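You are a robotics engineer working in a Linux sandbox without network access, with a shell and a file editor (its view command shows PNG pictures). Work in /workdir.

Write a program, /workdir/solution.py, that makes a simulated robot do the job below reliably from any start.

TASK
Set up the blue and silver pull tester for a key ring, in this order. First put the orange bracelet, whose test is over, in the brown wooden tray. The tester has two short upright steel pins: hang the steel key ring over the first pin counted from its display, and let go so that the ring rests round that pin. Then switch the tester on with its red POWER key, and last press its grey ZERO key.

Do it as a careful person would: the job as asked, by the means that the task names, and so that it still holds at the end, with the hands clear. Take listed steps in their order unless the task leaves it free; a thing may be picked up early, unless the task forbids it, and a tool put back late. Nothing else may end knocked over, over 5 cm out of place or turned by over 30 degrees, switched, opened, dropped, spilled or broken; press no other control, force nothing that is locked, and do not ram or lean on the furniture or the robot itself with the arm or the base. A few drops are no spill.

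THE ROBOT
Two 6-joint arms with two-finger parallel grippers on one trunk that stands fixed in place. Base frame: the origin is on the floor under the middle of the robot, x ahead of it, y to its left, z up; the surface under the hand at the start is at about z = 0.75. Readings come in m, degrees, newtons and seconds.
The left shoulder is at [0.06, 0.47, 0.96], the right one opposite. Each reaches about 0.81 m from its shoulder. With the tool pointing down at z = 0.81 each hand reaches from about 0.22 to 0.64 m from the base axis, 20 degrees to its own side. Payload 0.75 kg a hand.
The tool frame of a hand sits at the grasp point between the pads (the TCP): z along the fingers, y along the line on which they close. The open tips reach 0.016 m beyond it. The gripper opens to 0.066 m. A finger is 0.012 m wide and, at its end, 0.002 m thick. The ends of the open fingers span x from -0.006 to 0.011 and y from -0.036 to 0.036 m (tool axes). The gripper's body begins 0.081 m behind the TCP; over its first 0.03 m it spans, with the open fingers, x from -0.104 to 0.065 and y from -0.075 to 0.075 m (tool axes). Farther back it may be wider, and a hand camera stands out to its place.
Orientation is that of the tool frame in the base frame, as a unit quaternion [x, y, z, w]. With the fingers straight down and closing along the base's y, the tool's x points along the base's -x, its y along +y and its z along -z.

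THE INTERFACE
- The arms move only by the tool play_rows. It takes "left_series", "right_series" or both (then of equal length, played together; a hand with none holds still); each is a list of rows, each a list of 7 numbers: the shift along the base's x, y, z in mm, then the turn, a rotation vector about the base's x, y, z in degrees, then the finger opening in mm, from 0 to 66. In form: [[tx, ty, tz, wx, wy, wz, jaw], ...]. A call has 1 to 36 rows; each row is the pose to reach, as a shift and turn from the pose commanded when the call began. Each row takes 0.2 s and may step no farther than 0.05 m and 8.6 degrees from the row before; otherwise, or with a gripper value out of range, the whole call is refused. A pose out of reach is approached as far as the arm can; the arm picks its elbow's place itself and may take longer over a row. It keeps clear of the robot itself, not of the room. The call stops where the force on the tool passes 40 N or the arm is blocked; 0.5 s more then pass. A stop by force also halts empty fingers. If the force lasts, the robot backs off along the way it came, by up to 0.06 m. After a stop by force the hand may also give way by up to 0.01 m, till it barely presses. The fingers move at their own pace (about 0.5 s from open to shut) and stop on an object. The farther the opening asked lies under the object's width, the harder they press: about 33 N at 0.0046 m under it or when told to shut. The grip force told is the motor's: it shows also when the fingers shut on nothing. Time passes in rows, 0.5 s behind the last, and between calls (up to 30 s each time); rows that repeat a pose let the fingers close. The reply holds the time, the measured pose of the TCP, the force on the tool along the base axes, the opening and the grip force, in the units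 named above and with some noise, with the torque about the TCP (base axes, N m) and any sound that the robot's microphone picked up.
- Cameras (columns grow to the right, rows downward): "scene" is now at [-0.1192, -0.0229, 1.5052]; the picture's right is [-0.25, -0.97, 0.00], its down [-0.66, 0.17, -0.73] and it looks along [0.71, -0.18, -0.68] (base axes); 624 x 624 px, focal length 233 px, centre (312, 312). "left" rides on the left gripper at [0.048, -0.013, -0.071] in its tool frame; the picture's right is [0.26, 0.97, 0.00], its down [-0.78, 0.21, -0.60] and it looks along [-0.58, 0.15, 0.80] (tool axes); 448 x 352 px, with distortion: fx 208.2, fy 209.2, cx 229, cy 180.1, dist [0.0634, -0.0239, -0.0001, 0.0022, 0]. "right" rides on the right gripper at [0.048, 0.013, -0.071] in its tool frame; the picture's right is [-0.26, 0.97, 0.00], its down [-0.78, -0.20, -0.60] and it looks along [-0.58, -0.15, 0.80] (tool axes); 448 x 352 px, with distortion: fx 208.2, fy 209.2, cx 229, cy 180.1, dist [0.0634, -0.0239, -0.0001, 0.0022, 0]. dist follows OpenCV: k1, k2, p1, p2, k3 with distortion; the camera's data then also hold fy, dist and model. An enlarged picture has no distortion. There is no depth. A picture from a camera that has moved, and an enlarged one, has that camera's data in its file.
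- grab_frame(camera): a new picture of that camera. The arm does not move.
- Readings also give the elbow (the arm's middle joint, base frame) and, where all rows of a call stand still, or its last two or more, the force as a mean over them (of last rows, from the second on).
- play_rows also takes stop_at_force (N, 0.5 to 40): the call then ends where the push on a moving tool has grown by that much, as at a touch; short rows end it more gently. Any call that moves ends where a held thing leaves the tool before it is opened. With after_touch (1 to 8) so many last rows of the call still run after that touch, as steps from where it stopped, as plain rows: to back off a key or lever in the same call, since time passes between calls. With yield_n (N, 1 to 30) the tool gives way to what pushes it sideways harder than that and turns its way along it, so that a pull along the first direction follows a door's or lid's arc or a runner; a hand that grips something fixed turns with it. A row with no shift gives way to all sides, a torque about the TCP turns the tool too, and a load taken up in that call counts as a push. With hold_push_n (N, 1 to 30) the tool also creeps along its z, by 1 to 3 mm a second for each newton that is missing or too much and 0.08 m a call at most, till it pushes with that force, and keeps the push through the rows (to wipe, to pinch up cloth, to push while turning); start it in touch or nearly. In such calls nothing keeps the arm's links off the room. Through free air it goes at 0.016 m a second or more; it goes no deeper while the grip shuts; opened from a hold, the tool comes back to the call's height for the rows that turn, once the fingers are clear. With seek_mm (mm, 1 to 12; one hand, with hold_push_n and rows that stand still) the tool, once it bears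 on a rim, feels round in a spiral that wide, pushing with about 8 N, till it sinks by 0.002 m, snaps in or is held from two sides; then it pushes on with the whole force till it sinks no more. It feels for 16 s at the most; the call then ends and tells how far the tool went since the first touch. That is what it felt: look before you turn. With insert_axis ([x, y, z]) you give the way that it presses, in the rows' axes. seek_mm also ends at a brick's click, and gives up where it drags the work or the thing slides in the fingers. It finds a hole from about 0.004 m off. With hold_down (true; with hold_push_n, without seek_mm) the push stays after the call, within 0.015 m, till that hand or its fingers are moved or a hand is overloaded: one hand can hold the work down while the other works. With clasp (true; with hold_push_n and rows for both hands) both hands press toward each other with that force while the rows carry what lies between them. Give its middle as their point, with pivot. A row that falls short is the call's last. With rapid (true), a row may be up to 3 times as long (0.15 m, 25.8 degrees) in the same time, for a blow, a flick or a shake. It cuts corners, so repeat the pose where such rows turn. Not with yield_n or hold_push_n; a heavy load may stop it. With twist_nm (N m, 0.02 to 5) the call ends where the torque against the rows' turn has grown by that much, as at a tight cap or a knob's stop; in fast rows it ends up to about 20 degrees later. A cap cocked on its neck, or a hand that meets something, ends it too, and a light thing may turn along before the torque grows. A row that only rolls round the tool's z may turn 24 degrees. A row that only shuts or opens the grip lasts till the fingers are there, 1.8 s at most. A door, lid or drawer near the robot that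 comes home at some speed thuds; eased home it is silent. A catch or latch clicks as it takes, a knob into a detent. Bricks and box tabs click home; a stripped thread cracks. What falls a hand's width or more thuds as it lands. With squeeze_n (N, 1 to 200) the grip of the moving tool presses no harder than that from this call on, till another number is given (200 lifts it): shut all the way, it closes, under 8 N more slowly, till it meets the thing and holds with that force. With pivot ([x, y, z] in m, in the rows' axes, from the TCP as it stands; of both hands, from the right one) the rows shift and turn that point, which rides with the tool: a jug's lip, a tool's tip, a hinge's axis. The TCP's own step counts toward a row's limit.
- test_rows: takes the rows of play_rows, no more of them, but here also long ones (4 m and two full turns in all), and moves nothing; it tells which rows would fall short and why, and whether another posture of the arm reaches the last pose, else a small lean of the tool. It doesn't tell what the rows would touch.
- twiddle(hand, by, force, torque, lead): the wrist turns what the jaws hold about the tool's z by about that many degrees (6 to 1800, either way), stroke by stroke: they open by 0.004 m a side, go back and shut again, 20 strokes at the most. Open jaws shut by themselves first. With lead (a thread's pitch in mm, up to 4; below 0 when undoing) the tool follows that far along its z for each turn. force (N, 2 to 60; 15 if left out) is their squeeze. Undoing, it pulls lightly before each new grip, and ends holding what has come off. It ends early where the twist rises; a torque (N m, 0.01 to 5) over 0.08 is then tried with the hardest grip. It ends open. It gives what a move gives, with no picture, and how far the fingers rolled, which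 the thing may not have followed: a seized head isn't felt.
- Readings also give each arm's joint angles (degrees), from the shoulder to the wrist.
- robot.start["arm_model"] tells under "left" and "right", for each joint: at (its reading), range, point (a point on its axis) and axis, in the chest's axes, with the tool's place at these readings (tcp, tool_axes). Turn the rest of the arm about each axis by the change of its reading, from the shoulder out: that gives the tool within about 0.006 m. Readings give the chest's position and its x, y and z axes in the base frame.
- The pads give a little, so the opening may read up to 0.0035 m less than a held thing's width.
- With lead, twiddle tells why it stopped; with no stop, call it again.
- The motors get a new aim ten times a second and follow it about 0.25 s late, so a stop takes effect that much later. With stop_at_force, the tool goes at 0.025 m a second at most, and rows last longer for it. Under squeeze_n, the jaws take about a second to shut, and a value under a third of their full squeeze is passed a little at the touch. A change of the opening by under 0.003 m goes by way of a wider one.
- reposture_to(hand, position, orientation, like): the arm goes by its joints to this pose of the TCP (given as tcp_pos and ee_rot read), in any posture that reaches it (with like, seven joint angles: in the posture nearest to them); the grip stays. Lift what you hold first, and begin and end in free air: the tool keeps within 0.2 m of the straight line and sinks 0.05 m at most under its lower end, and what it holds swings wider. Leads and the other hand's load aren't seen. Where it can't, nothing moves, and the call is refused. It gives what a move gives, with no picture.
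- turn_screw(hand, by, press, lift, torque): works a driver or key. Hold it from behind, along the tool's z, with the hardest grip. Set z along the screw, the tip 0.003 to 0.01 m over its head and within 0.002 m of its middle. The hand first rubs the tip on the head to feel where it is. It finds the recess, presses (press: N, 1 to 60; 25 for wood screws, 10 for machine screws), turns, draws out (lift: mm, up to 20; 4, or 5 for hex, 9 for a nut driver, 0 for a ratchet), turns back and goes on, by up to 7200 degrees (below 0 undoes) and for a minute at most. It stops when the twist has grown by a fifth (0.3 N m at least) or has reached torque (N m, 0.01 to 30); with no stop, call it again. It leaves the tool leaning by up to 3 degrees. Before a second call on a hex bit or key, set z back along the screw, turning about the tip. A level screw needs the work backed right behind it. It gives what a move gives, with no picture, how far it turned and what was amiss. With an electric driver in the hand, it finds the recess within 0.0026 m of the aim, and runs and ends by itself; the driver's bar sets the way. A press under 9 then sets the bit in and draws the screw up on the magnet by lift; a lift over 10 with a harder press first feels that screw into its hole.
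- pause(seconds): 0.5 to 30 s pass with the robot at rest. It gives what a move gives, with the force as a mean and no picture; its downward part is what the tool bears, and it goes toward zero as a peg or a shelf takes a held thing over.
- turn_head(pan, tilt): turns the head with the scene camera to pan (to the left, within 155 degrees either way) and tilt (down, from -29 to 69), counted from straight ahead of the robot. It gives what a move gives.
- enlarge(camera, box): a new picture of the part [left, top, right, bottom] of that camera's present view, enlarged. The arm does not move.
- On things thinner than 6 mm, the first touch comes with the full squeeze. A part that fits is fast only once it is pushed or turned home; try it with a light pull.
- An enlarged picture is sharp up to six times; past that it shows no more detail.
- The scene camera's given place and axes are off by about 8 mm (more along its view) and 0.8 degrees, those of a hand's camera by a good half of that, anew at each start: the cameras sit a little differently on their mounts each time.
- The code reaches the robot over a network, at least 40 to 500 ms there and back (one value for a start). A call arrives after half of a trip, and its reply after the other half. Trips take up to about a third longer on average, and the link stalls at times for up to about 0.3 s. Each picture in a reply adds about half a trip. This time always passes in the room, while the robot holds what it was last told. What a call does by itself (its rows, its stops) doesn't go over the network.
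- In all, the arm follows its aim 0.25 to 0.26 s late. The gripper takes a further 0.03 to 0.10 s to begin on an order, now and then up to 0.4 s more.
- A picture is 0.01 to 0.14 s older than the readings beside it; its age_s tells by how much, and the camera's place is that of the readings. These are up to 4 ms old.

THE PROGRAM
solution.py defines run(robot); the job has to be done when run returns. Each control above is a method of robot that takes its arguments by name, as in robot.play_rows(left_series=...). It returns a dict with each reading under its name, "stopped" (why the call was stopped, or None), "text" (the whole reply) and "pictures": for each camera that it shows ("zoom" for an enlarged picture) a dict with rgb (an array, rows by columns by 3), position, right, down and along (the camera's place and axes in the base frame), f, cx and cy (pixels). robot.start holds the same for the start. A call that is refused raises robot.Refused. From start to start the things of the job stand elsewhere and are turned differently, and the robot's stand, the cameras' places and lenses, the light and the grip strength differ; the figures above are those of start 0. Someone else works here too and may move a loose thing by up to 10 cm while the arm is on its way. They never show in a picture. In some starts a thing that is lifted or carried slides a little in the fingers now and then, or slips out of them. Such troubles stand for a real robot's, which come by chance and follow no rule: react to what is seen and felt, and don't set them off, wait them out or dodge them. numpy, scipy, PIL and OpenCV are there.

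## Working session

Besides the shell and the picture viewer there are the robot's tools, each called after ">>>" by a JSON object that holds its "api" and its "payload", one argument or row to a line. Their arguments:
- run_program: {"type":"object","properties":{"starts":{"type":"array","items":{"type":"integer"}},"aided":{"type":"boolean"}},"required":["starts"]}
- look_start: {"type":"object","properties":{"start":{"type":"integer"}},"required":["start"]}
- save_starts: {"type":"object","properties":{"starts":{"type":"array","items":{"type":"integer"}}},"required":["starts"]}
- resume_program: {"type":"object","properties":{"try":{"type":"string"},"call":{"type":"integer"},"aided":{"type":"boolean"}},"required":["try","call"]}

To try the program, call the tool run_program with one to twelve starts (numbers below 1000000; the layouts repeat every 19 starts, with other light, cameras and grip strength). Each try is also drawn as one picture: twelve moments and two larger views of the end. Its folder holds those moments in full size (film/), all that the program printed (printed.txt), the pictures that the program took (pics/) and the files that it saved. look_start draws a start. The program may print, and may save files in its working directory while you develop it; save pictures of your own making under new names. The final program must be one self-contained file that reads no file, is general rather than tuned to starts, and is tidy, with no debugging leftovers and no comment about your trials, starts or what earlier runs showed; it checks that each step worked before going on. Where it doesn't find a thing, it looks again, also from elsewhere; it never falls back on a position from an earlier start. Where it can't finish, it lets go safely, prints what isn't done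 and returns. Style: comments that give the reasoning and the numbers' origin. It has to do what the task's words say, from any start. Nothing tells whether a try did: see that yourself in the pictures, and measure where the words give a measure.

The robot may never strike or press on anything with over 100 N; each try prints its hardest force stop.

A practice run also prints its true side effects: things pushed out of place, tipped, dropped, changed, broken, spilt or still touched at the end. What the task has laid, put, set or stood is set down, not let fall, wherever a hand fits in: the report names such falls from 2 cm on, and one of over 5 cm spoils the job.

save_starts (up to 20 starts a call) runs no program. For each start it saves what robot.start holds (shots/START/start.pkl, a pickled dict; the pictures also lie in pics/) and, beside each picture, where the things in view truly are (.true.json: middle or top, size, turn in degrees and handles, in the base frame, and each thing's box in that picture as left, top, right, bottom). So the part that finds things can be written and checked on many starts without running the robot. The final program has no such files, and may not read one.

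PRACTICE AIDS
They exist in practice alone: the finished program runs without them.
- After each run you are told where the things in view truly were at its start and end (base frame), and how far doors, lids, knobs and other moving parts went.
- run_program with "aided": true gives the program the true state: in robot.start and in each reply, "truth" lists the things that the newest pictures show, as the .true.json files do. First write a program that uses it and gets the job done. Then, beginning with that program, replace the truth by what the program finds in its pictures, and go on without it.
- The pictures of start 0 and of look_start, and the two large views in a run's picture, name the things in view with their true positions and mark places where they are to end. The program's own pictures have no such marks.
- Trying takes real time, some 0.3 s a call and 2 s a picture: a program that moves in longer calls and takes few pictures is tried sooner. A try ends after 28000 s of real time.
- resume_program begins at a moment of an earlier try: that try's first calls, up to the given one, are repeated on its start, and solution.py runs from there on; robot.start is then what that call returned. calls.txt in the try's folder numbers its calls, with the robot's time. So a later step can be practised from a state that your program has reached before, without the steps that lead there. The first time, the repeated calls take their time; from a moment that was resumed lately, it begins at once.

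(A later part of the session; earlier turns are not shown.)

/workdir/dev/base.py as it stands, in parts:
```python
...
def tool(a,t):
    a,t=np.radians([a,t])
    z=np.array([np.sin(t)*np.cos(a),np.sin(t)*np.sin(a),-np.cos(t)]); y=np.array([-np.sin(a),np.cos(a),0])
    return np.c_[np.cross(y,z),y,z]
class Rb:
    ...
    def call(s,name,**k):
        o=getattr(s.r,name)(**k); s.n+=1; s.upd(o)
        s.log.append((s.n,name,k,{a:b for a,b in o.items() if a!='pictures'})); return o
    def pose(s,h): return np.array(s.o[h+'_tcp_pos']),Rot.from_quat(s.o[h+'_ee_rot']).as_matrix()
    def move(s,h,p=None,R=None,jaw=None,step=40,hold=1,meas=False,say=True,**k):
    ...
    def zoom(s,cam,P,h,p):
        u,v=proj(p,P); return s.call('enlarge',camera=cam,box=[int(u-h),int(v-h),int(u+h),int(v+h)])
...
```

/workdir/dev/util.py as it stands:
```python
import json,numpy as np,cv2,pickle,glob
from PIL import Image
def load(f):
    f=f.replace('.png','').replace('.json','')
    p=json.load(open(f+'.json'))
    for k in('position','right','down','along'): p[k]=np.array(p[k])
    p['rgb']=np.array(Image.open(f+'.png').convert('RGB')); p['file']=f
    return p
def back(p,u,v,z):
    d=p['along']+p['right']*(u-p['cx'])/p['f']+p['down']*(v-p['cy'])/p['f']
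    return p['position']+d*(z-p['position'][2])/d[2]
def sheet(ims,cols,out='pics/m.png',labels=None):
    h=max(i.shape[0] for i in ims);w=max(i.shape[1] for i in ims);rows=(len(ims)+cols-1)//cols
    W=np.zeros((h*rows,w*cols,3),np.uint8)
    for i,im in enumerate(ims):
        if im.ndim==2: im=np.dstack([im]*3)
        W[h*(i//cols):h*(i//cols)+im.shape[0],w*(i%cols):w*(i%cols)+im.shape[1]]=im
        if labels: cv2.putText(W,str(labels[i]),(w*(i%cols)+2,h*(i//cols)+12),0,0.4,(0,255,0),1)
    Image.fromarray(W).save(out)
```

View /workdir/pics/m.png

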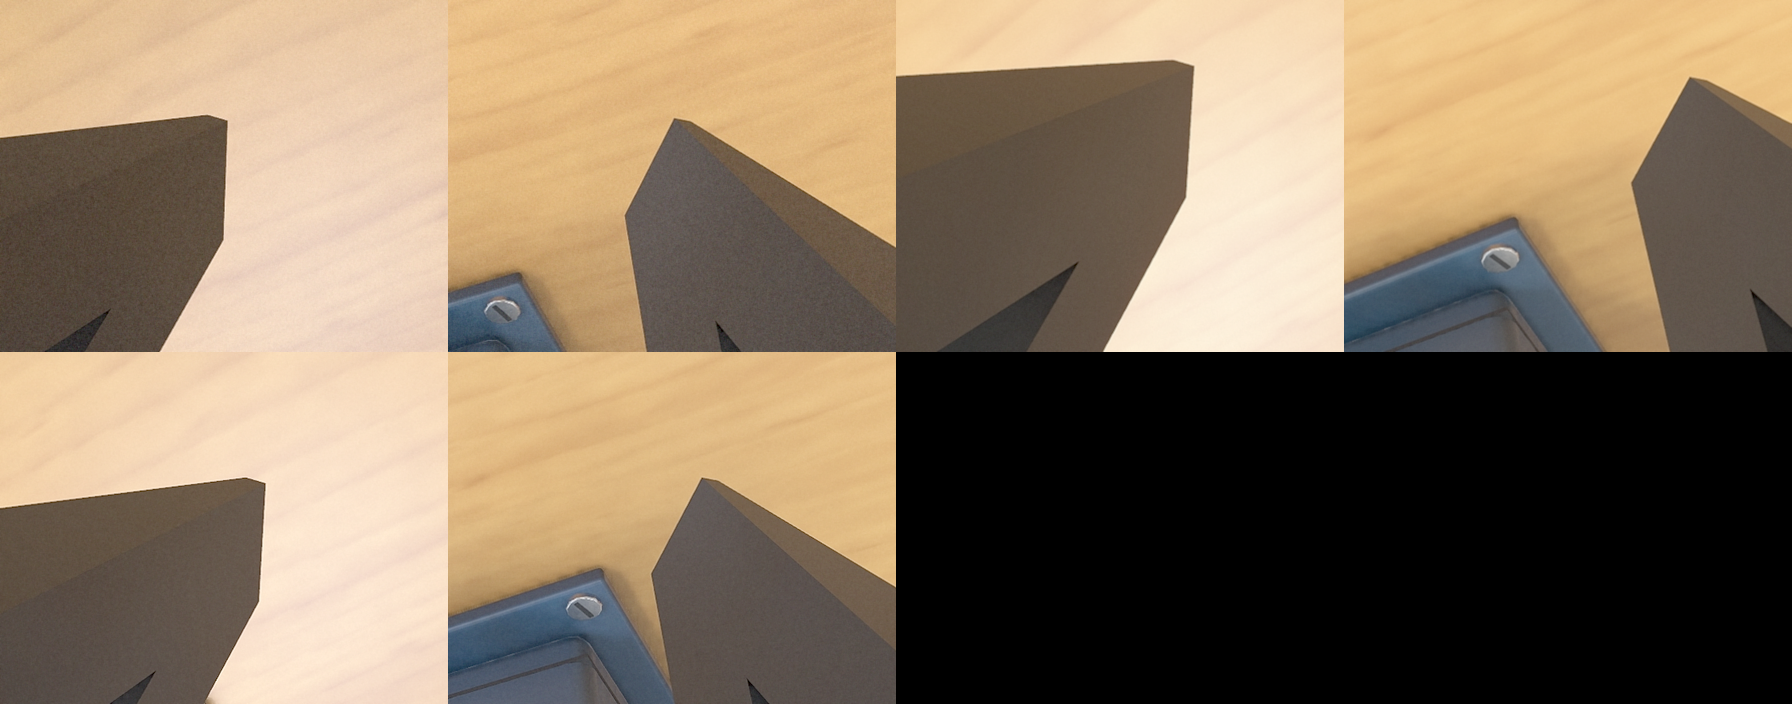

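```bash
cd /workdir; cat > dev/fit.py <<'E'
import numpy as np, cv2
from scipy import ndimage as ndi
from scipy.spatial.transform import Rotation as Rot
from scipy.optimize import least_squares
class Pose:
    def __init__(s,R,p): s.R=np.asarray(R,float); s.p=np.asarray(p,float)
    def __call__(s,P): return np.asarray(P)@s.R.T+s.p
    def __mul__(s,o): return Pose(s.R@o.R,s(o.p))
    def inv(s): return Pose(s.R.T,-s.p@s.R)
class View:
    def __init__(s,p):
        s.rgb=p['rgb'].astype(np.float32); s.f=p['f']; s.c=np.array([p['cx'],p['cy']])-0.5
        s.pose=Pose(Rot.from_matrix(np.c_[p['right'],p['down'],p['along']]).as_matrix(),p['position'])
    def px(s,P): return P[...,:2]/np.maximum(P[...,2:],1e-4)*s.f+s.c
    def ray(s,uv): return np.concatenate([(uv-s.c)/s.f,np.ones(uv.shape[:-1]+(1,))],-1)
    def sample(s,uv,im=None):
        im=s.rgb if im is None else im
        return cv2.remap(im,uv.astype(np.float32),None,cv2.INTER_LINEAR,borderValue=(np.nan,)*3)
WOOD=(205,150,80);BLUE=(60,85,115);SILVER=(175,175,180)
BOX=np.array([[-57.5,57.5,-181,135,0,3],[-47.5,47.5,-171,55,3,12],[-47.5,47.5,-171,55,12,18],[-47,47,55,126.5,3,45.5],[5,37,60,122,45,46.3],[8,34,63,119,46.3,46.4],[-32,-16,95,119,45,50],[-32,-16,63,87,45,50]],float)
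COL=np.array([BLUE,BLUE,SILVER,BLUE,(45,45,45),(165,180,160),(190,50,50),(105,108,112),WOOD],float)
def cast(o,d,B):
    lo=(B[:,0::2]/1000-o)/d[...,None,:];hi=(B[:,1::2]/1000-o)/d[...,None,:]
    a=np.minimum(lo,hi).max(-1);b=np.maximum(lo,hi).min(-1)
    a=np.where((a<=b)&(a>0),a,9.)
    t=a.min(-1)
    return np.where(t<9,a.argmin(-1),len(B)),t
def samples(B0):
    out=[]
    for k,b in enumerate(B0):
        for ax in range(3):
            n=int((b[2*ax+1]-b[2*ax]-4)/2.5)
            if n<2: continue
            L=b[2*ax+1]-b[2*ax]
            for i in(0,1):
                for j in(0,1):
                    for t in np.linspace(2.5/L,1-2.5/L,n):
                        w=np.zeros(3);w[ax]=t;w[(ax+1)%3]=i;w[(ax+2)%3]=j
                        out.append((k,ax,*w))
    return np.array(out)
S=samples(BOX)
def pts(B,S):
    b=B[S[:,0].astype(int)]/1000
    return b[:,0::2]+S[:,2:]*(b[:,1::2]-b[:,0::2]),np.eye(3)[S[:,1].astype(int)]
def edges(v,T,B,reach,mask):
    P,D=pts(B,S);C=T(P);u=v.px(C);t=v.px(T(P+D*1e-3))-u;t/=np.linalg.norm(t,axis=1)[:,None]+1e-9;n=np.c_[-t[:,1],t[:,0]]
    I=T.inv();lab=[cast(I.p,v.ray(u+n*k)@I.R.T,B)[0] for k in(-2,-.3,.3,2)]
    vis=cast(I.p,v.ray(u)@I.R.T,B)[1]>C[:,2]-0.0005
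    c=[COL[l] for l in lab]
    ok=vis&(C[:,2]>0.02)&(c[0]==c[1]).all(1)&(c[2]==c[3]).all(1)&(c[1]!=c[2]).any(1)&(u>2).all(1)&(u<np.array(v.rgb.shape[1::-1])-3).all(1)
    idx=np.nonzero(ok)[0];u=u[ok];n=n[ok];dc=(c[2]-c[1])[ok];L=np.linalg.norm(dc,axis=1);dc/=L[:,None]
    k=np.arange(-reach-1.5,reach+1.6,0.5)
    pr=v.sample(u[:,None]+n[:,None]*k[None,:,None],mask)
    g=pr[:,4:]-pr[:,:-4];k=k[2:-2]
    e=(g*dc[:,None]).sum(-1);e=e-0.7*np.sqrt(np.maximum((g*g).sum(-1)-e*e,0))
    good=np.isfinite(e).all(1);e=np.nan_to_num(e)
    i=(e*np.exp(-0.5*(k/reach)**2))[:,1:-1].argmax(1)+1;r=np.arange(len(i))
    a,b,c=e[r,i-1],e[r,i],e[r,i+1]
    off=k[i]+0.5*np.clip(0.5*(a-c)/np.minimum(a-2*b+c,-1e-6),-1,1)
    good&=b>0.12*L
    return idx[good],(u+n*off[:,None])[good],n[good],int(np.isfinite(pr).all((1,2)).sum())
def nudge(T,x,c): 
    R=Rot.from_rotvec(x[3:],degrees=True).as_matrix(); return Pose(R,c-R@c+x[:3]/1000)*T
def fit(v,T,mask,B=BOX,reaches=(8,6,4,3,2,2),sig=(10,10,10,4,4,4)):
    x=np.zeros(6);c=np.array([0,0,0.1]);T0=T
    for reach in reaches:
        idx,u,n,tot=edges(v,T,B,reach,mask);P=pts(B,S[idx])[0]
        f=lambda x:np.r_[((v.px(nudge(T0,x,c)(P))-u)*n).sum(1),x/sig*0.5]
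        x=least_squares(f,x,loss='cauchy',f_scale=reach/4).x;T=nudge(T0,x,c)
    r=f(x)[:-6]
    return T,(idx,u,n),(abs(r)<1).sum(),tot,np.median(abs(r))
def coarse(v,T,mask,B=BOX):
    # top view of the console matched with its plan
    xs=np.arange(-110,110,1.5);ys=np.arange(-20,200,1.5)
    G=np.stack([*np.meshgrid(xs,ys,indexing='ij'),np.full((len(xs),len(ys)),47)],-1)/1000
    im=v.sample(v.px(T(G)),mask);I=T.inv()
    tm=COL[cast(I.p,G-I.p,B)[0]].astype(np.float32)[35:-35,35:-35]
    ft=lambda a:np.nan_to_num(np.dstack([np.log((a[...,0]+10)/(a[...,1]+10))*2,np.log((a[...,2]+10)/(a[...,1]+10))*2,np.log(a[...,1]/100+.1)])).astype(np.float32)
    sc=cv2.matchTemplate(ft(im),ft(tm),cv2.TM_CCOEFF_NORMED);i,j=np.unravel_index(sc.argmax(),sc.shape)
    return T*Pose(np.eye(3),[(i-35)*.0015,(j-35)*.0015,0]),sc.max()
def fingermask(v):
    d=cv2.GaussianBlur(v.rgb,(0,0),1).max(-1)<62
    d=ndi.binary_opening(d,iterations=5,border_value=1)
    m=v.rgb.copy();m[ndi.binary_dilation(d,iterations=6)]=np.nan;return m
E
cat > dev/t1.py <<'E'
import sys; sys.path.insert(0,'dev')
from util import *; from fit import *
np.set_printoptions(suppress=True,precision=1,linewidth=200)
ims=[];obs=[]
for s,pin in ((0,[0.475,-0.005,0.75]),(4,[0.475,0.095,0.75]),(15,[0.475,0.045,0.75])):
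    fs=sorted(glob.glob(f'runs/004_start{s}/pics/*zoom.png'))
    log=pickle.load(open(f'runs/004_start{s}/log.pkl','rb')); os_=[log[i-1][3] for i,l in enumerate(log) if l[1]=='enlarge'][2:]
    W=Pose(np.eye(3),pin)
    for f,o in zip(fs[2:],os_):
        v=View(load(f));m=fingermask(v);T0=v.pose.inv()*W
        T,sc=coarse(v,T0,m)
        T,ob,n,tot,med=fit(v,T,m)
        E=W*T.inv()*v.pose.inv();p=np.array(o['left_tcp_pos']);R=Rot.from_quat(o['left_ee_rot']).as_matrix()
        w=Rot.from_matrix(E.R).as_rotvec(degrees=True)
        print(s,f[-12:-9],'%.2f'%sc,n,tot,'%.2f'%med,'dp',(E(p)-p)*1000,'rot',w,'tool',(E(p)-p)@R*1000,w@R,np.array(o['left_joint angles'])[[0,1,3,4,5,6]].round(0))
        im=cv2.resize(v.rgb.astype(np.uint8),None,fx=2,fy=2,interpolation=cv2.INTER_CUBIC)
        for u in v.px(T(pts(BOX,S[ob[0]])[0])): cv2.circle(im,tuple(int(round(a)) for a in u*2+.5),1,(0,255,0),-1)
        ims.append(im);obs.append((s,f,T,o))
pickle.dump(obs,open('dev/obs.pkl','wb'))
sheet([ims[i] for i in(2,3,19,36)],2)
E
python3 dev/t1.py
```

```text
0 007 0.73 342 446 0.23 dp [-0.3  5.6 -3.8] rot [0.4 2.1 1.2] tool [4.7 3.8 3. ] [ 1.   1.7 -1.4] [45. 25. 84.  1. 61. -1.]
0 009 0.85 423 500 0.32 dp [-5.7  4.8 -6.2] rot [1.4 0.1 1.8] tool [6.7 4.8 5. ] [-1.7  0.1 -1.5] [52. 37. 68. -8. 69. 54.]
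0 012 0.76 519 624 0.33 dp [ 4.  -3.5 -2.7] rot [-0.7  3.2  0.5] tool [-3.   4.1  3.1] [ 3.1 -0.7 -1. ] [ 35.  35.  72.   9.  69. -58.]
0 014 0.74 285 384 0.29 dp [-0.4  6.8 -0.5] rot [0.3 1.5 1. ] tool [5.1 4.5 0.4] [ 0.9  1.2 -1. ] [44. 43. 64.  1. 73. -2.]
0 016 0.47 239 279 0.27 dp [ 8.5  9.9 -5.6] rot [0.2 5.5 0.5] tool [ 2.7 13.1  4.7] [ 3.3  4.  -1.7] [49. 49. 52. -0. 60.  4.]
0 019 0.42 303 352 0.29 dp [ 6.9 10.5 -3.1] rot [-0.1  5.8  0.6] tool [ 3.1 12.4  2.1] [ 3.8  4.  -1.7] [49. 56. 45.  0. 65.  4.]
0 021 0.47 276 313 0.23 dp [ 6.6 10.2 -3.5] rot [-0.2  5.1  0.4] tool [ 3.2 12.   2.6] [ 3.6  3.4 -1.3] [49. 55. 41.  0. 71.  4.]
0 023 0.58 288 410 0.17 dp [-1.3  9.1  5.2] rot [0.  4.1 1.9] tool [ 6.5  5.4 -6.2] [ 2.6  2.9 -2.3] [52. 26. 94. -0. 52.  6.]
0 026 0.52 270 390 0.15 dp [-4.9 12.2  5.3] rot [-0.5  3.8  1.6] tool [10.9  5.  -7.5] [ 2.7  2.3 -2.2] [52. 30. 98. -0. 42.  7.]
0 028 0.58 297 428 0.19 dp [-1.9  9.1  4.5] rot [0. 4. 2.] tool [ 7.1  5.  -5.5] [ 2.5  2.8 -2.3] [52. 26. 95. -0. 52.  7.]
0 030 0.77 282 328 0.12 dp [-3.8 10.5  6.8] rot [-0.6  4.5  1.7] tool [ 6.1  8.5 -7.7] [ 1.9  4.  -2. ] [54. 26. 94. -6. 54. 37.]
0 033 0.57 289 397 0.16 dp [-1.4  8.8  4.5] rot [0.2 4.  2. ] tool [ 6.5  5.2 -5.6] [ 2.4  2.9 -2.4] [52. 25. 94. -0. 52.  7.]
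0 035 0.63 406 517 0.46 dp [3.5 6.9 0.9] rot [-0.6  3.6  0.7] tool [ 2.5  7.4 -0.7] [ 3.   2.1 -0.3] [51. 34. 76.  2. 78.  6.]
0 037 0.52 248 329 0.13 dp [ 0.8 16.   4.7] rot [-1.1  4.9  0.6] tool [ 8.  11.7 -8.7] [ 3.7  2.6 -2.2] [ 53.  19. 108.  -4.  30.  11.]
4 007 0.79 414 511 0.23 dp [ 1.  -8.8 -8.1] rot [ 2.7 -1.8 -2.5] tool [-5.4 -5.4  9.3] [-2.7  0.7  3. ] [ 35.  14. 102.   3.  55. -12.]
4 009 0.86 327 449 0.29 dp [ 3.6 -6.2 -5.8] rot [ 2.3 -2.  -2.2] tool [-2.6 -6.1  6.4] [-1.9 -2.   2.6] [44. 23. 92. -8. 58. 48.]
4 012 0.66 536 675 0.33 dp [ -2.8 -14.6  -9.1] rot [ 2.6 -0.8 -2.7] tool [-12.7  -2.5  11.6] [-0.4  2.6  2.7] [ 24.  26.  88.  11.  64. -70.]
4 014 0.74 277 365 0.34 dp [ 0.8 -6.1 -7.4] rot [ 2.3 -2.2 -2.7] tool [-4.8 -3.6  7.5] [-3.2  0.1  2.8] [ 35.  30.  87.   1.  63. -10.]
4 016 0.39 480 534 0.21 dp [ 7.5 -6.8 -7.7] rot [ 2.2  1.7 -2.7] tool [-7.   0.6 10.6] [0.6 2.8 2.6] [41. 33. 81.  3. 47. -6.]
4 019 0.37 229 291 0.24 dp [ 3.5 -6.1 -7.4] rot [ 2.4 -0.2 -2.6] tool [-4.6 -1.7  8.9] [-1.1  1.6  2.9] [41. 38. 78.  2. 50. -5.]
4 021 0.41 262 331 0.33 dp [ 3.8 -6.3 -8.4] rot [ 2.5 -0.2 -2.5] tool [-5.1 -1.6  9.8] [-1.4  1.7  2.9] [41. 38. 75.  2. 54. -5.]
4 023 0.57 307 448 0.20 dp [-0.5 -7.2 -1.6] rot [ 1.9 -0.3 -2.6] tool [-4.5 -5.4  2.4] [-1.1  1.2  2.8] [ 42.  14. 112.   2.  45.  -4.]
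4 025 0.52 295 430 0.07 dp [-7.5 -6.1  0.4] rot [ 1.3 -0.3 -3. ] tool [ 0.9 -9.6 -0.5] [-0.6  0.8  3.2] [ 43.  20. 116.   2.  33.  -4.]
4 028 0.56 320 469 0.21 dp [-1.  -7.4 -1.4] rot [ 2.  -0.2 -2.5] tool [-4.3 -5.9  2.1] [-1.2  1.3  2.7] [ 43.  14. 113.   2.  45.  -3.]
4 030 0.84 291 391 0.31 dp [ 1.6 -4.9 -1.5] rot [ 1.3 -0.5 -3.3] tool [-2.9 -4.   2. ] [-0.9 -0.   3.5] [ 45.  14. 113.  -6.  46.  28.]
4 032 0.57 310 451 0.20 dp [-0.9 -7.3 -1.2] rot [ 1.9 -0.2 -2.6] tool [-4.3 -5.7  1.9] [-1.1  1.2  2.8] [ 43.  13. 113.   1.  45.  -3.]
4 035 0.64 364 521 0.31 dp [ 2.9 -5.5 -4.7] rot [ 1.4 -0.  -2.6] tool [-6.6 -1.8  3.9] [-1.4  1.   2.5] [43. 22. 98.  0. 68. -3.]
4 037 0.54 353 479 0.23 dp [-2.1 -7.9 -0.8] rot [ 2.  -0.6 -3. ] tool [-3.4 -7.1  2.5] [-0.5  1.   3.5] [ 42.   8. 125.   5.  24.  -7.]
15 007 0.81 401 479 0.35 dp [-4.7 -4.7 -4.1] rot [ 1.1 -2.1 -0. ] tool [ 0.7 -6.6  4.2] [-2.2 -0.7  0.4] [40. 19. 94.  2. 57. -6.]
15 009 0.86 409 490 0.45 dp [-9.1 -7.8 -6.7] rot [ 1.1 -3.9  0.3] tool [10.1 -7.8  5.1] [-1.1 -3.9 -0.1] [48. 29. 82. -8. 62. 51.]
15 012 0.70 524 674 0.29 dp [ 0.2 -9.3 -5.9] rot [ 0.8 -1.  -0.1] tool [-8.1  0.4  7.4] [-1.   0.8  0.2] [ 30.  30.  81.  11.  66. -64.]
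15 014 0.78 274 353 0.40 dp [-5.4 -4.4 -2.7] rot [ 1.8 -3.1  0.2] tool [ 0.6 -6.8  2.8] [-3.5 -0.9 -0.2] [40. 36. 77.  1. 67. -6.]
15 016 0.45 357 431 0.20 dp [-4.3 -2.4 -4.7] rot [ 0.9 -1.6 -0. ] tool [ 2.8 -4.7  4.1] [-1.6 -0.5  0.6] [45. 40. 69.  1. 52. -0.]
15 019 0.43 356 425 0.23 dp [-4.  -1.1 -3.7] rot [ 0.5 -1.7 -0.1] tool [ 3.  -3.5  3.1] [-1.5 -0.9  0.5] [45. 46. 64.  1. 56. -0.]
15 021 0.45 384 455 0.23 dp [-3.8 -1.2 -4.3] rot [ 0.6 -1.6 -0.1] tool [ 2.7 -3.5  3.9] [-1.5 -0.7  0.4] [45. 46. 61.  1. 61.  0.]
15 023 0.56 315 459 0.28 dp [-6.3 -1.4  2.4] rot [-0.2 -0.6 -0.3] tool [ 3.1 -5.5 -2.8] [-0.2 -0.6  0.4] [ 47.  20. 104.   1.  48.   2.]
15 026 0.47 279 415 0.09 dp [-13.   -1.3   4.6] rot [-0.5 -0.4 -0.3] tool [  7.3 -10.2  -5.8] [ 0.1 -0.7  0.3] [ 47.  25. 108.   1.  37.   2.]
15 028 0.56 313 464 0.28 dp [-7.  -2.5  2.4] rot [ 0.1 -0.9  0. ] tool [ 2.8 -6.8 -2.7] [-0.7 -0.5  0.1] [ 47.  19. 105.   1.  48.   2.]
15 030 0.84 313 389 0.17 dp [-9.7 -2.6  6.8] rot [-1.   0.5 -0.3] tool [ 7.1 -5.7 -8. ] [1.2 0.1 0.1] [ 50.  19. 104.  -6.  49.  33.]
15 033 0.55 320 460 0.25 dp [-6.5 -1.8  2.3] rot [-0.2 -0.6 -0.3] tool [ 2.9 -5.9 -2.7] [-0.2 -0.6  0.4] [ 48.  19. 104.   0.  48.   2.]
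15 035 0.62 346 463 0.44 dp [-1.5 -1.6 -3. ] rot [-0.5 -1.1 -0.7] tool [-0.5 -2.1  3. ] [-0.5 -1.1  0.6] [47. 27. 88.  1. 72.  2.]
15 037 0.53 294 446 0.45 dp [-6.1 -4.5 -1.1] rot [ 0.9 -1.8 -0.4] tool [ 1.5 -7.5  0.7] [-1.6 -0.6  1.1] [ 48.  13. 117.   0.  26.   2.]
```

View /workdir/pics/m.png

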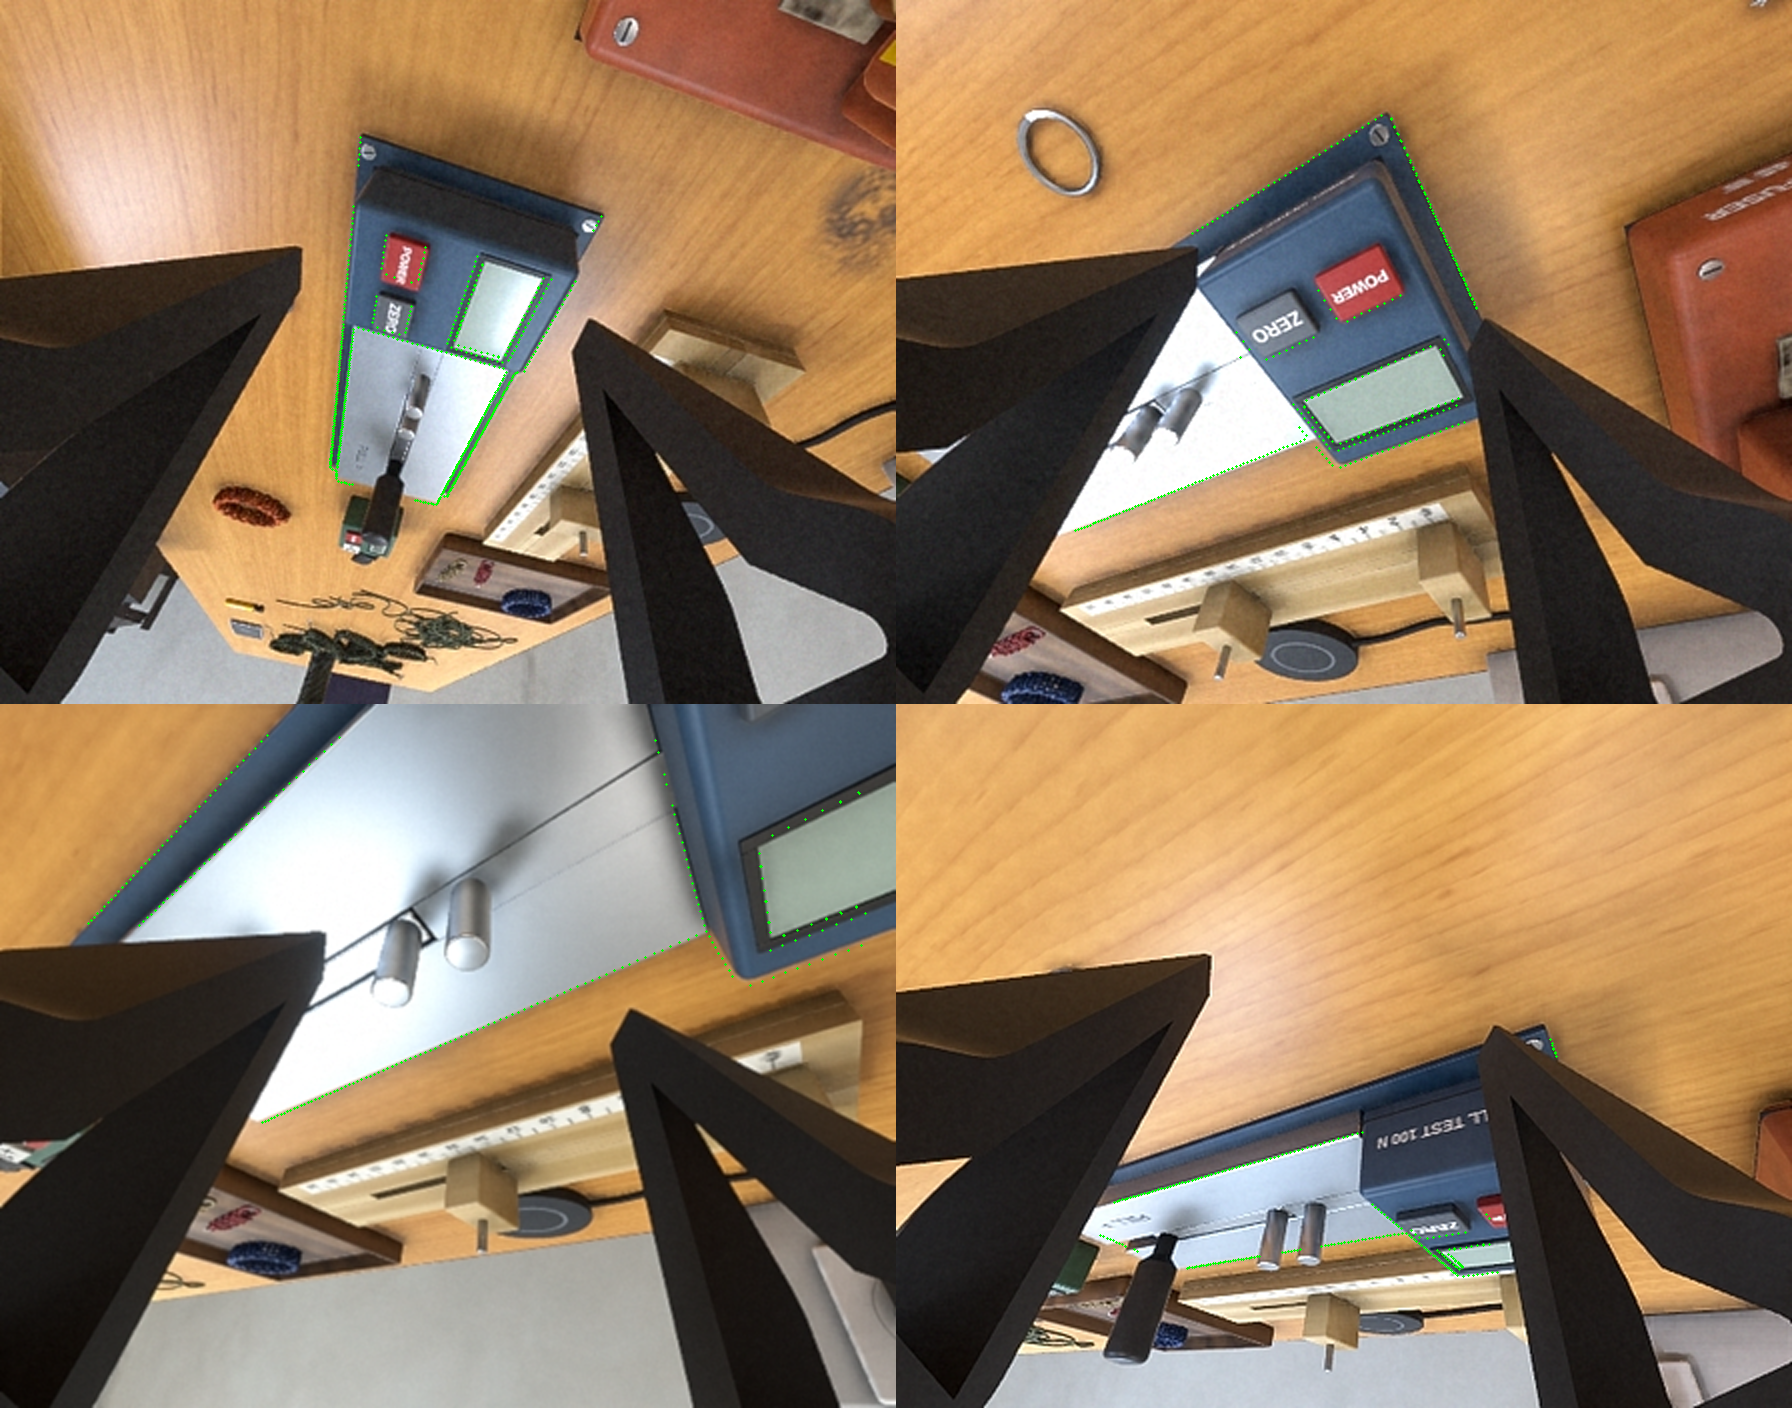

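```bash
cd /workdir; cat > dev/t2.py <<'E'
import sys; sys.path.insert(0,'dev')
from util import *; from fit import *
np.set_printoptions(suppress=True,precision=2,linewidth=200)
# finger outline: chain in tool frame, y measured outward from the half opening
def chain(g):
    xa,xb,y0,th,ox,oy,ix,iy=g
    return np.array([[xa+ox*30,y0+th+oy*30,-14],[xa,y0+th,16],[xa,y0,16],[xb,y0,16],[xb+ix*30,y0+iy*30,-14]])/1000
SS=[(0,t) for t in np.linspace(0.3,0.97,14)]+[(1,t) for t in(0.4,0.6)]+[(2,t) for t in np.linspace(.1,.9,12)]+[(3,t) for t in np.linspace(.04,.7,14)]
SI=np.array([s[0] for s in SS]);ST=np.array([s[1] for s in SS])
def fp(g,w,dt=0):
    c=chain(g);P=c[SI]+(c[SI+1]-c[SI])*(ST[:,None]+dt);P=P+[0,w/2,0]
    return np.r_[P,P*[1,-1,1]]
data=[]
for run,st,sel in (('003_start0',0,None),('004_start0',0,2),('004_start4',1,2),('004_start15',2,2)):
    fs=sorted(glob.glob(f'runs/{run}/pics/*zoom.png'));log=pickle.load(open(f'runs/{run}/log.pkl','rb'));i=0
    for l in log:
        if 'left_tcp_pos' in l[3]:o=l[3]
        if l[1]=='enlarge':
            if l[2]['camera']=='left' and l[2]['box'][0]>0 and o['left_gripper_width']>0.01:
                v=View(load(fs[i]));M=Pose(Rot.from_quat(o['left_ee_rot']).as_matrix(),o['left_tcp_pos']).inv()*v.pose
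                data.append((st,v,o['left_gripper_width'],M));print(run,M.p*1000,Rot.from_matrix(M.R).as_rotvec(degrees=True))
            i+=1
M0=Pose(Rot.from_matrix([d[3].R for d in data]).mean().as_matrix(),np.mean([d[3].p for d in data],0))
sd=[]
for st,v,w,M in data:
    L=cv2.GaussianBlur(v.rgb[...,0],(0,0),0.8);th=(np.percentile(L,5)+np.percentile(L,70))/2;m=L<th
    sd.append(cv2.GaussianBlur(np.where(m,0.5-ndi.distance_transform_edt(m),ndi.distance_transform_edt(~m)-0.5).astype(np.float32),(0,0),1))
def res(x,full=False):
    g=np.r_[-x[0],x[0],x[1:7]];out=[]
    for (st,v,w,M),d in zip(data,sd):
        y=x[7+6*st:13+6*st]
        C=Pose(Rot.from_rotvec(y[3:],degrees=True).as_matrix()@M0.R,M0.p+y[:3]/1000).inv()
        u=v.px(C(fp(g,w)));r=ndi.map_coordinates(d,u.T[::-1],order=1,mode='nearest')
        ok=(u>3).all(1)&(u<[444,348]).all(1); out.append(r*ok/v.f*500)
    if full:return out
    return np.r_[np.concatenate(out),(x[7:].reshape(-1,6)/[4,4,4,.3,.3,.3]).ravel()*0.3]
x=np.r_[6,0,1.5,-.3,.45,.3,0,np.zeros(18)]
for fs_ in (10,2,.5): x=least_squares(res,x,loss='cauchy',f_scale=fs_,diff_step=None,x_scale=1,jac=lambda x:np.array([(res(x+e*1e-3)-res(x-e*1e-3))/2e-3 for e in np.eye(len(x))]).T.clip(-300,300)).x
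print(x[:7]);print(x[7:].reshape(-1,6));print([float(np.median(abs(r[r!=0])).round(2)) for r in res(x,True)])
print(M0.p,M0.R.round(4).tolist())
E
python3 dev/t2.py
```

```text
003_start0 [ 49.04 -12.67 -70.72] [-31.31 -23.96  72.48]
003_start0 [ 49.13 -12.56 -70.51] [-31.32 -23.98  72.46]
003_start0 [ 48.9  -12.71 -70.79] [-31.25 -23.84  72.4 ]
003_start0 [ 49.1  -12.71 -70.71] [-31.24 -23.89  72.36]
004_start0 [ 49.04 -11.78 -70.4 ] [-31.35 -24.05  72.39]
004_start0 [ 49.13 -11.85 -70.31] [-31.34 -24.04  72.4 ]
004_start4 [ 48.74 -11.83 -70.54] [-31.18 -24.    72.43]
004_start4 [ 48.74 -11.83 -70.54] [-31.19 -24.01  72.42]
004_start15 [ 48.51 -11.36 -70.5 ] [-31.06 -24.    72.44]
004_start15 [ 48.51 -11.36 -70.5 ] [-31.06 -24.    72.43]
[ 5.01  0.14 -0.13 -0.31  0.08  0.43 -0.09]
[[ -0.84   3.94  -1.91   0.93   0.22  -0.13]
 [-31.93  -6.55 -11.24  -1.69  19.49  -3.15]
 [  2.07   7.12  -1.41   3.59  -1.5    1.17]]
[0.28999999165534973, 0.3100000023841858, 0.18000000715255737, 0.4000000059604645, 0.38999998569488525, 0.2199999988079071, 1.6100000143051147, 5.989999771118164, 0.25999999046325684, 0.15000000596046448]
[ 0.05 -0.01 -0.07] [[0.2563, -0.7752, -0.5773], [0.9666, 0.2052, 0.1537], [-0.0007, -0.5974, 0.8019]]
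```

```bash
cd /workdir; python3 - <<'E'
s=open('dev/t2.py').read()
s=s.replace("g=np.r_[-x[0],x[0],x[1:7]]","g=np.r_[x[0],-x[0],x[1:7]]").replace("x=np.r_[6,0,1.5,-.3,.45,.3,0,","x=np.r_[6,0,1.5,.45,.45,-.45,0,").replace(";print(run,M.p*1000,Rot.from_matrix(M.R).as_rotvec(degrees=True))","")
s+='''
for h in('left','right'):
  Ms=[]
  for s in range(19):
    st=pickle.load(open(f'shots/{s}/start.pkl','rb'))
    M=Pose(Rot.from_quat(st[h+'_ee_rot']).as_matrix(),st[h+'_tcp_pos']).inv()*View(st['pictures'][h]).pose
    Ms.append(np.r_[M.p*1000,Rot.from_matrix(M.R).as_rotvec(degrees=True),st['pictures'][h]['f'],st['pictures'][h]['cx'],st['pictures'][h]['cy']])
  print(np.mean(Ms,0),np.std(Ms,0))
'''
open('dev/t2.py','w').write(s)
E
python3 dev/t2.py
```

```text
[ 5.04  0.1   1.54  0.39 -0.07 -0.3   0.08]
[[-1.48  3.82 -2.28  0.9   0.77 -0.23]
 [-6.48 -1.49  2.72  0.78 -0.77  0.28]
 [ 0.44  7.67 -2.55  3.77 -0.12  1.44]]
[0.3100000023841858, 0.3199999928474426, 0.17000000178813934, 0.30000001192092896, 0.1599999964237213, 0.20999999344348907, 0.10000000149011612, 0.1599999964237213, 0.14000000059604645, 0.12999999523162842]
[ 0.05 -0.01 -0.07] [[0.2563, -0.7752, -0.5773], [0.9666, 0.2052, 0.1537], [-0.0007, -0.5974, 0.8019]]
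[ 47.82 -12.84 -70.55 -31.18 -23.96  72.45 208.2  229.   180.1 ] [0.92 1.02 0.17 0.06 0.06 0.06 0.   0.   0.  ]
[ 47.97  12.97 -70.14 -25.69 -33.42 100.79 208.2  229.   180.1 ] [0.82 0.81 0.17 0.07 0.09 0.07 0.   0.   0.  ]
```

```bash
cd /workdir; cat dev/base.py > solution.py; cat >> solution.py <<'E'
def run(robot):
    r=Rb(robot); tags=[]
    def tag(t): tags.append((t,r.o,dict(r.T)))
    pin=np.array(r.T['tester pins']['top'])+[0,0.015,0]
    r.move('right',[0.30,-0.6,1.08],tool(0,0),say=False)
    r.move('left',[0.30,0.55,1.08],tool(0,0),say=False)
    r.call('turn_head',pan=0,tilt=52)
    sc=r.call('grab_frame',camera='scene')['pictures']['scene']; k=sc['f']/233
    ring=np.array(r.T['large key ring']['centre']) if 'large key ring' in r.T else None
    br=np.array(r.T['orange bracelet']['centre'])
    r.zoom('scene',[0.42,0,0.75],150*k,sc);tag('over')
    r.zoom('scene',[0.32,0.13,0.75],75*k,sc);tag('tile')
    r.zoom('scene',pin+[0,-0.02,0],45*k,sc);tag('tester')
    r.zoom('scene',r.T['wooden tray']['top'],40*k,sc);tag('tray')
    r.zoom('scene',br,35*k,sc);tag('brac')
    ring=np.array(r.T['large key ring']['centre'])
    r.move('right',br+[0,0,0.16],tool(45,-15),say=False)
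    for j in (66,30):
        r.move('right',jaw=j,hold=2,say=False)
        r.call('enlarge',camera='right',box=[112,60,336,236]);tag('fr')
    br=np.array(r.T['orange bracelet']['centre'])
    R=tool(110,35)
    for h in (0.10,0.045):
        r.move('right',br+[0,0,h]-R[:,1]*0.033,R,jaw=50,say=False)
        r.call('enlarge',camera='right',box=[0,0,448,352]);tag('hb')
    r.zoom('scene',br,45*k,sc);tag('sb')
    r.move('right',br+[0,0,0.15],say=False)
    r.move('right',[0.30,-0.6,1.08],tool(0,0),say=False)
    r.move('left',ring+[0,0,0.16],tool(-45,-10),say=False)
    for j in (66,30):
        r.move('left',jaw=j,hold=2,say=False)
        r.call('enlarge',camera='left',box=[112,60,336,236]);tag('fl')
    for h in (0.08,0.05,0.03):
        ring=np.array(r.T['large key ring']['centre'])
        r.move('left',ring+[0,0,h],tool(-30,8),jaw=66,say=False)
        r.call('enlarge',camera='left',box=[0,0,448,352]);tag('hr')
        r.call('enlarge',camera='left',box=[112,0,336,176]);tag('hrz')
    r.move('left',ring+[0,0,0.15],say=False)
    for d,a,t in (([-0.02,0.08,0.12],-20,-5),([0.02,0.13,0.11],-90,5),([0,0,0.065],-45,15)):
        r.move('left',pin+d,tool(a,t),hold=2,say=False)
        r.call('enlarge',camera='left',box=[0,0,448,352]);tag('ht')
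    pickle.dump(tags,open('tags.pkl','wb'))
    for l in r.log:
        if l[3]['stopped']: print(l[0],l[3]['stopped'])
E
```

```text
(no output)
```

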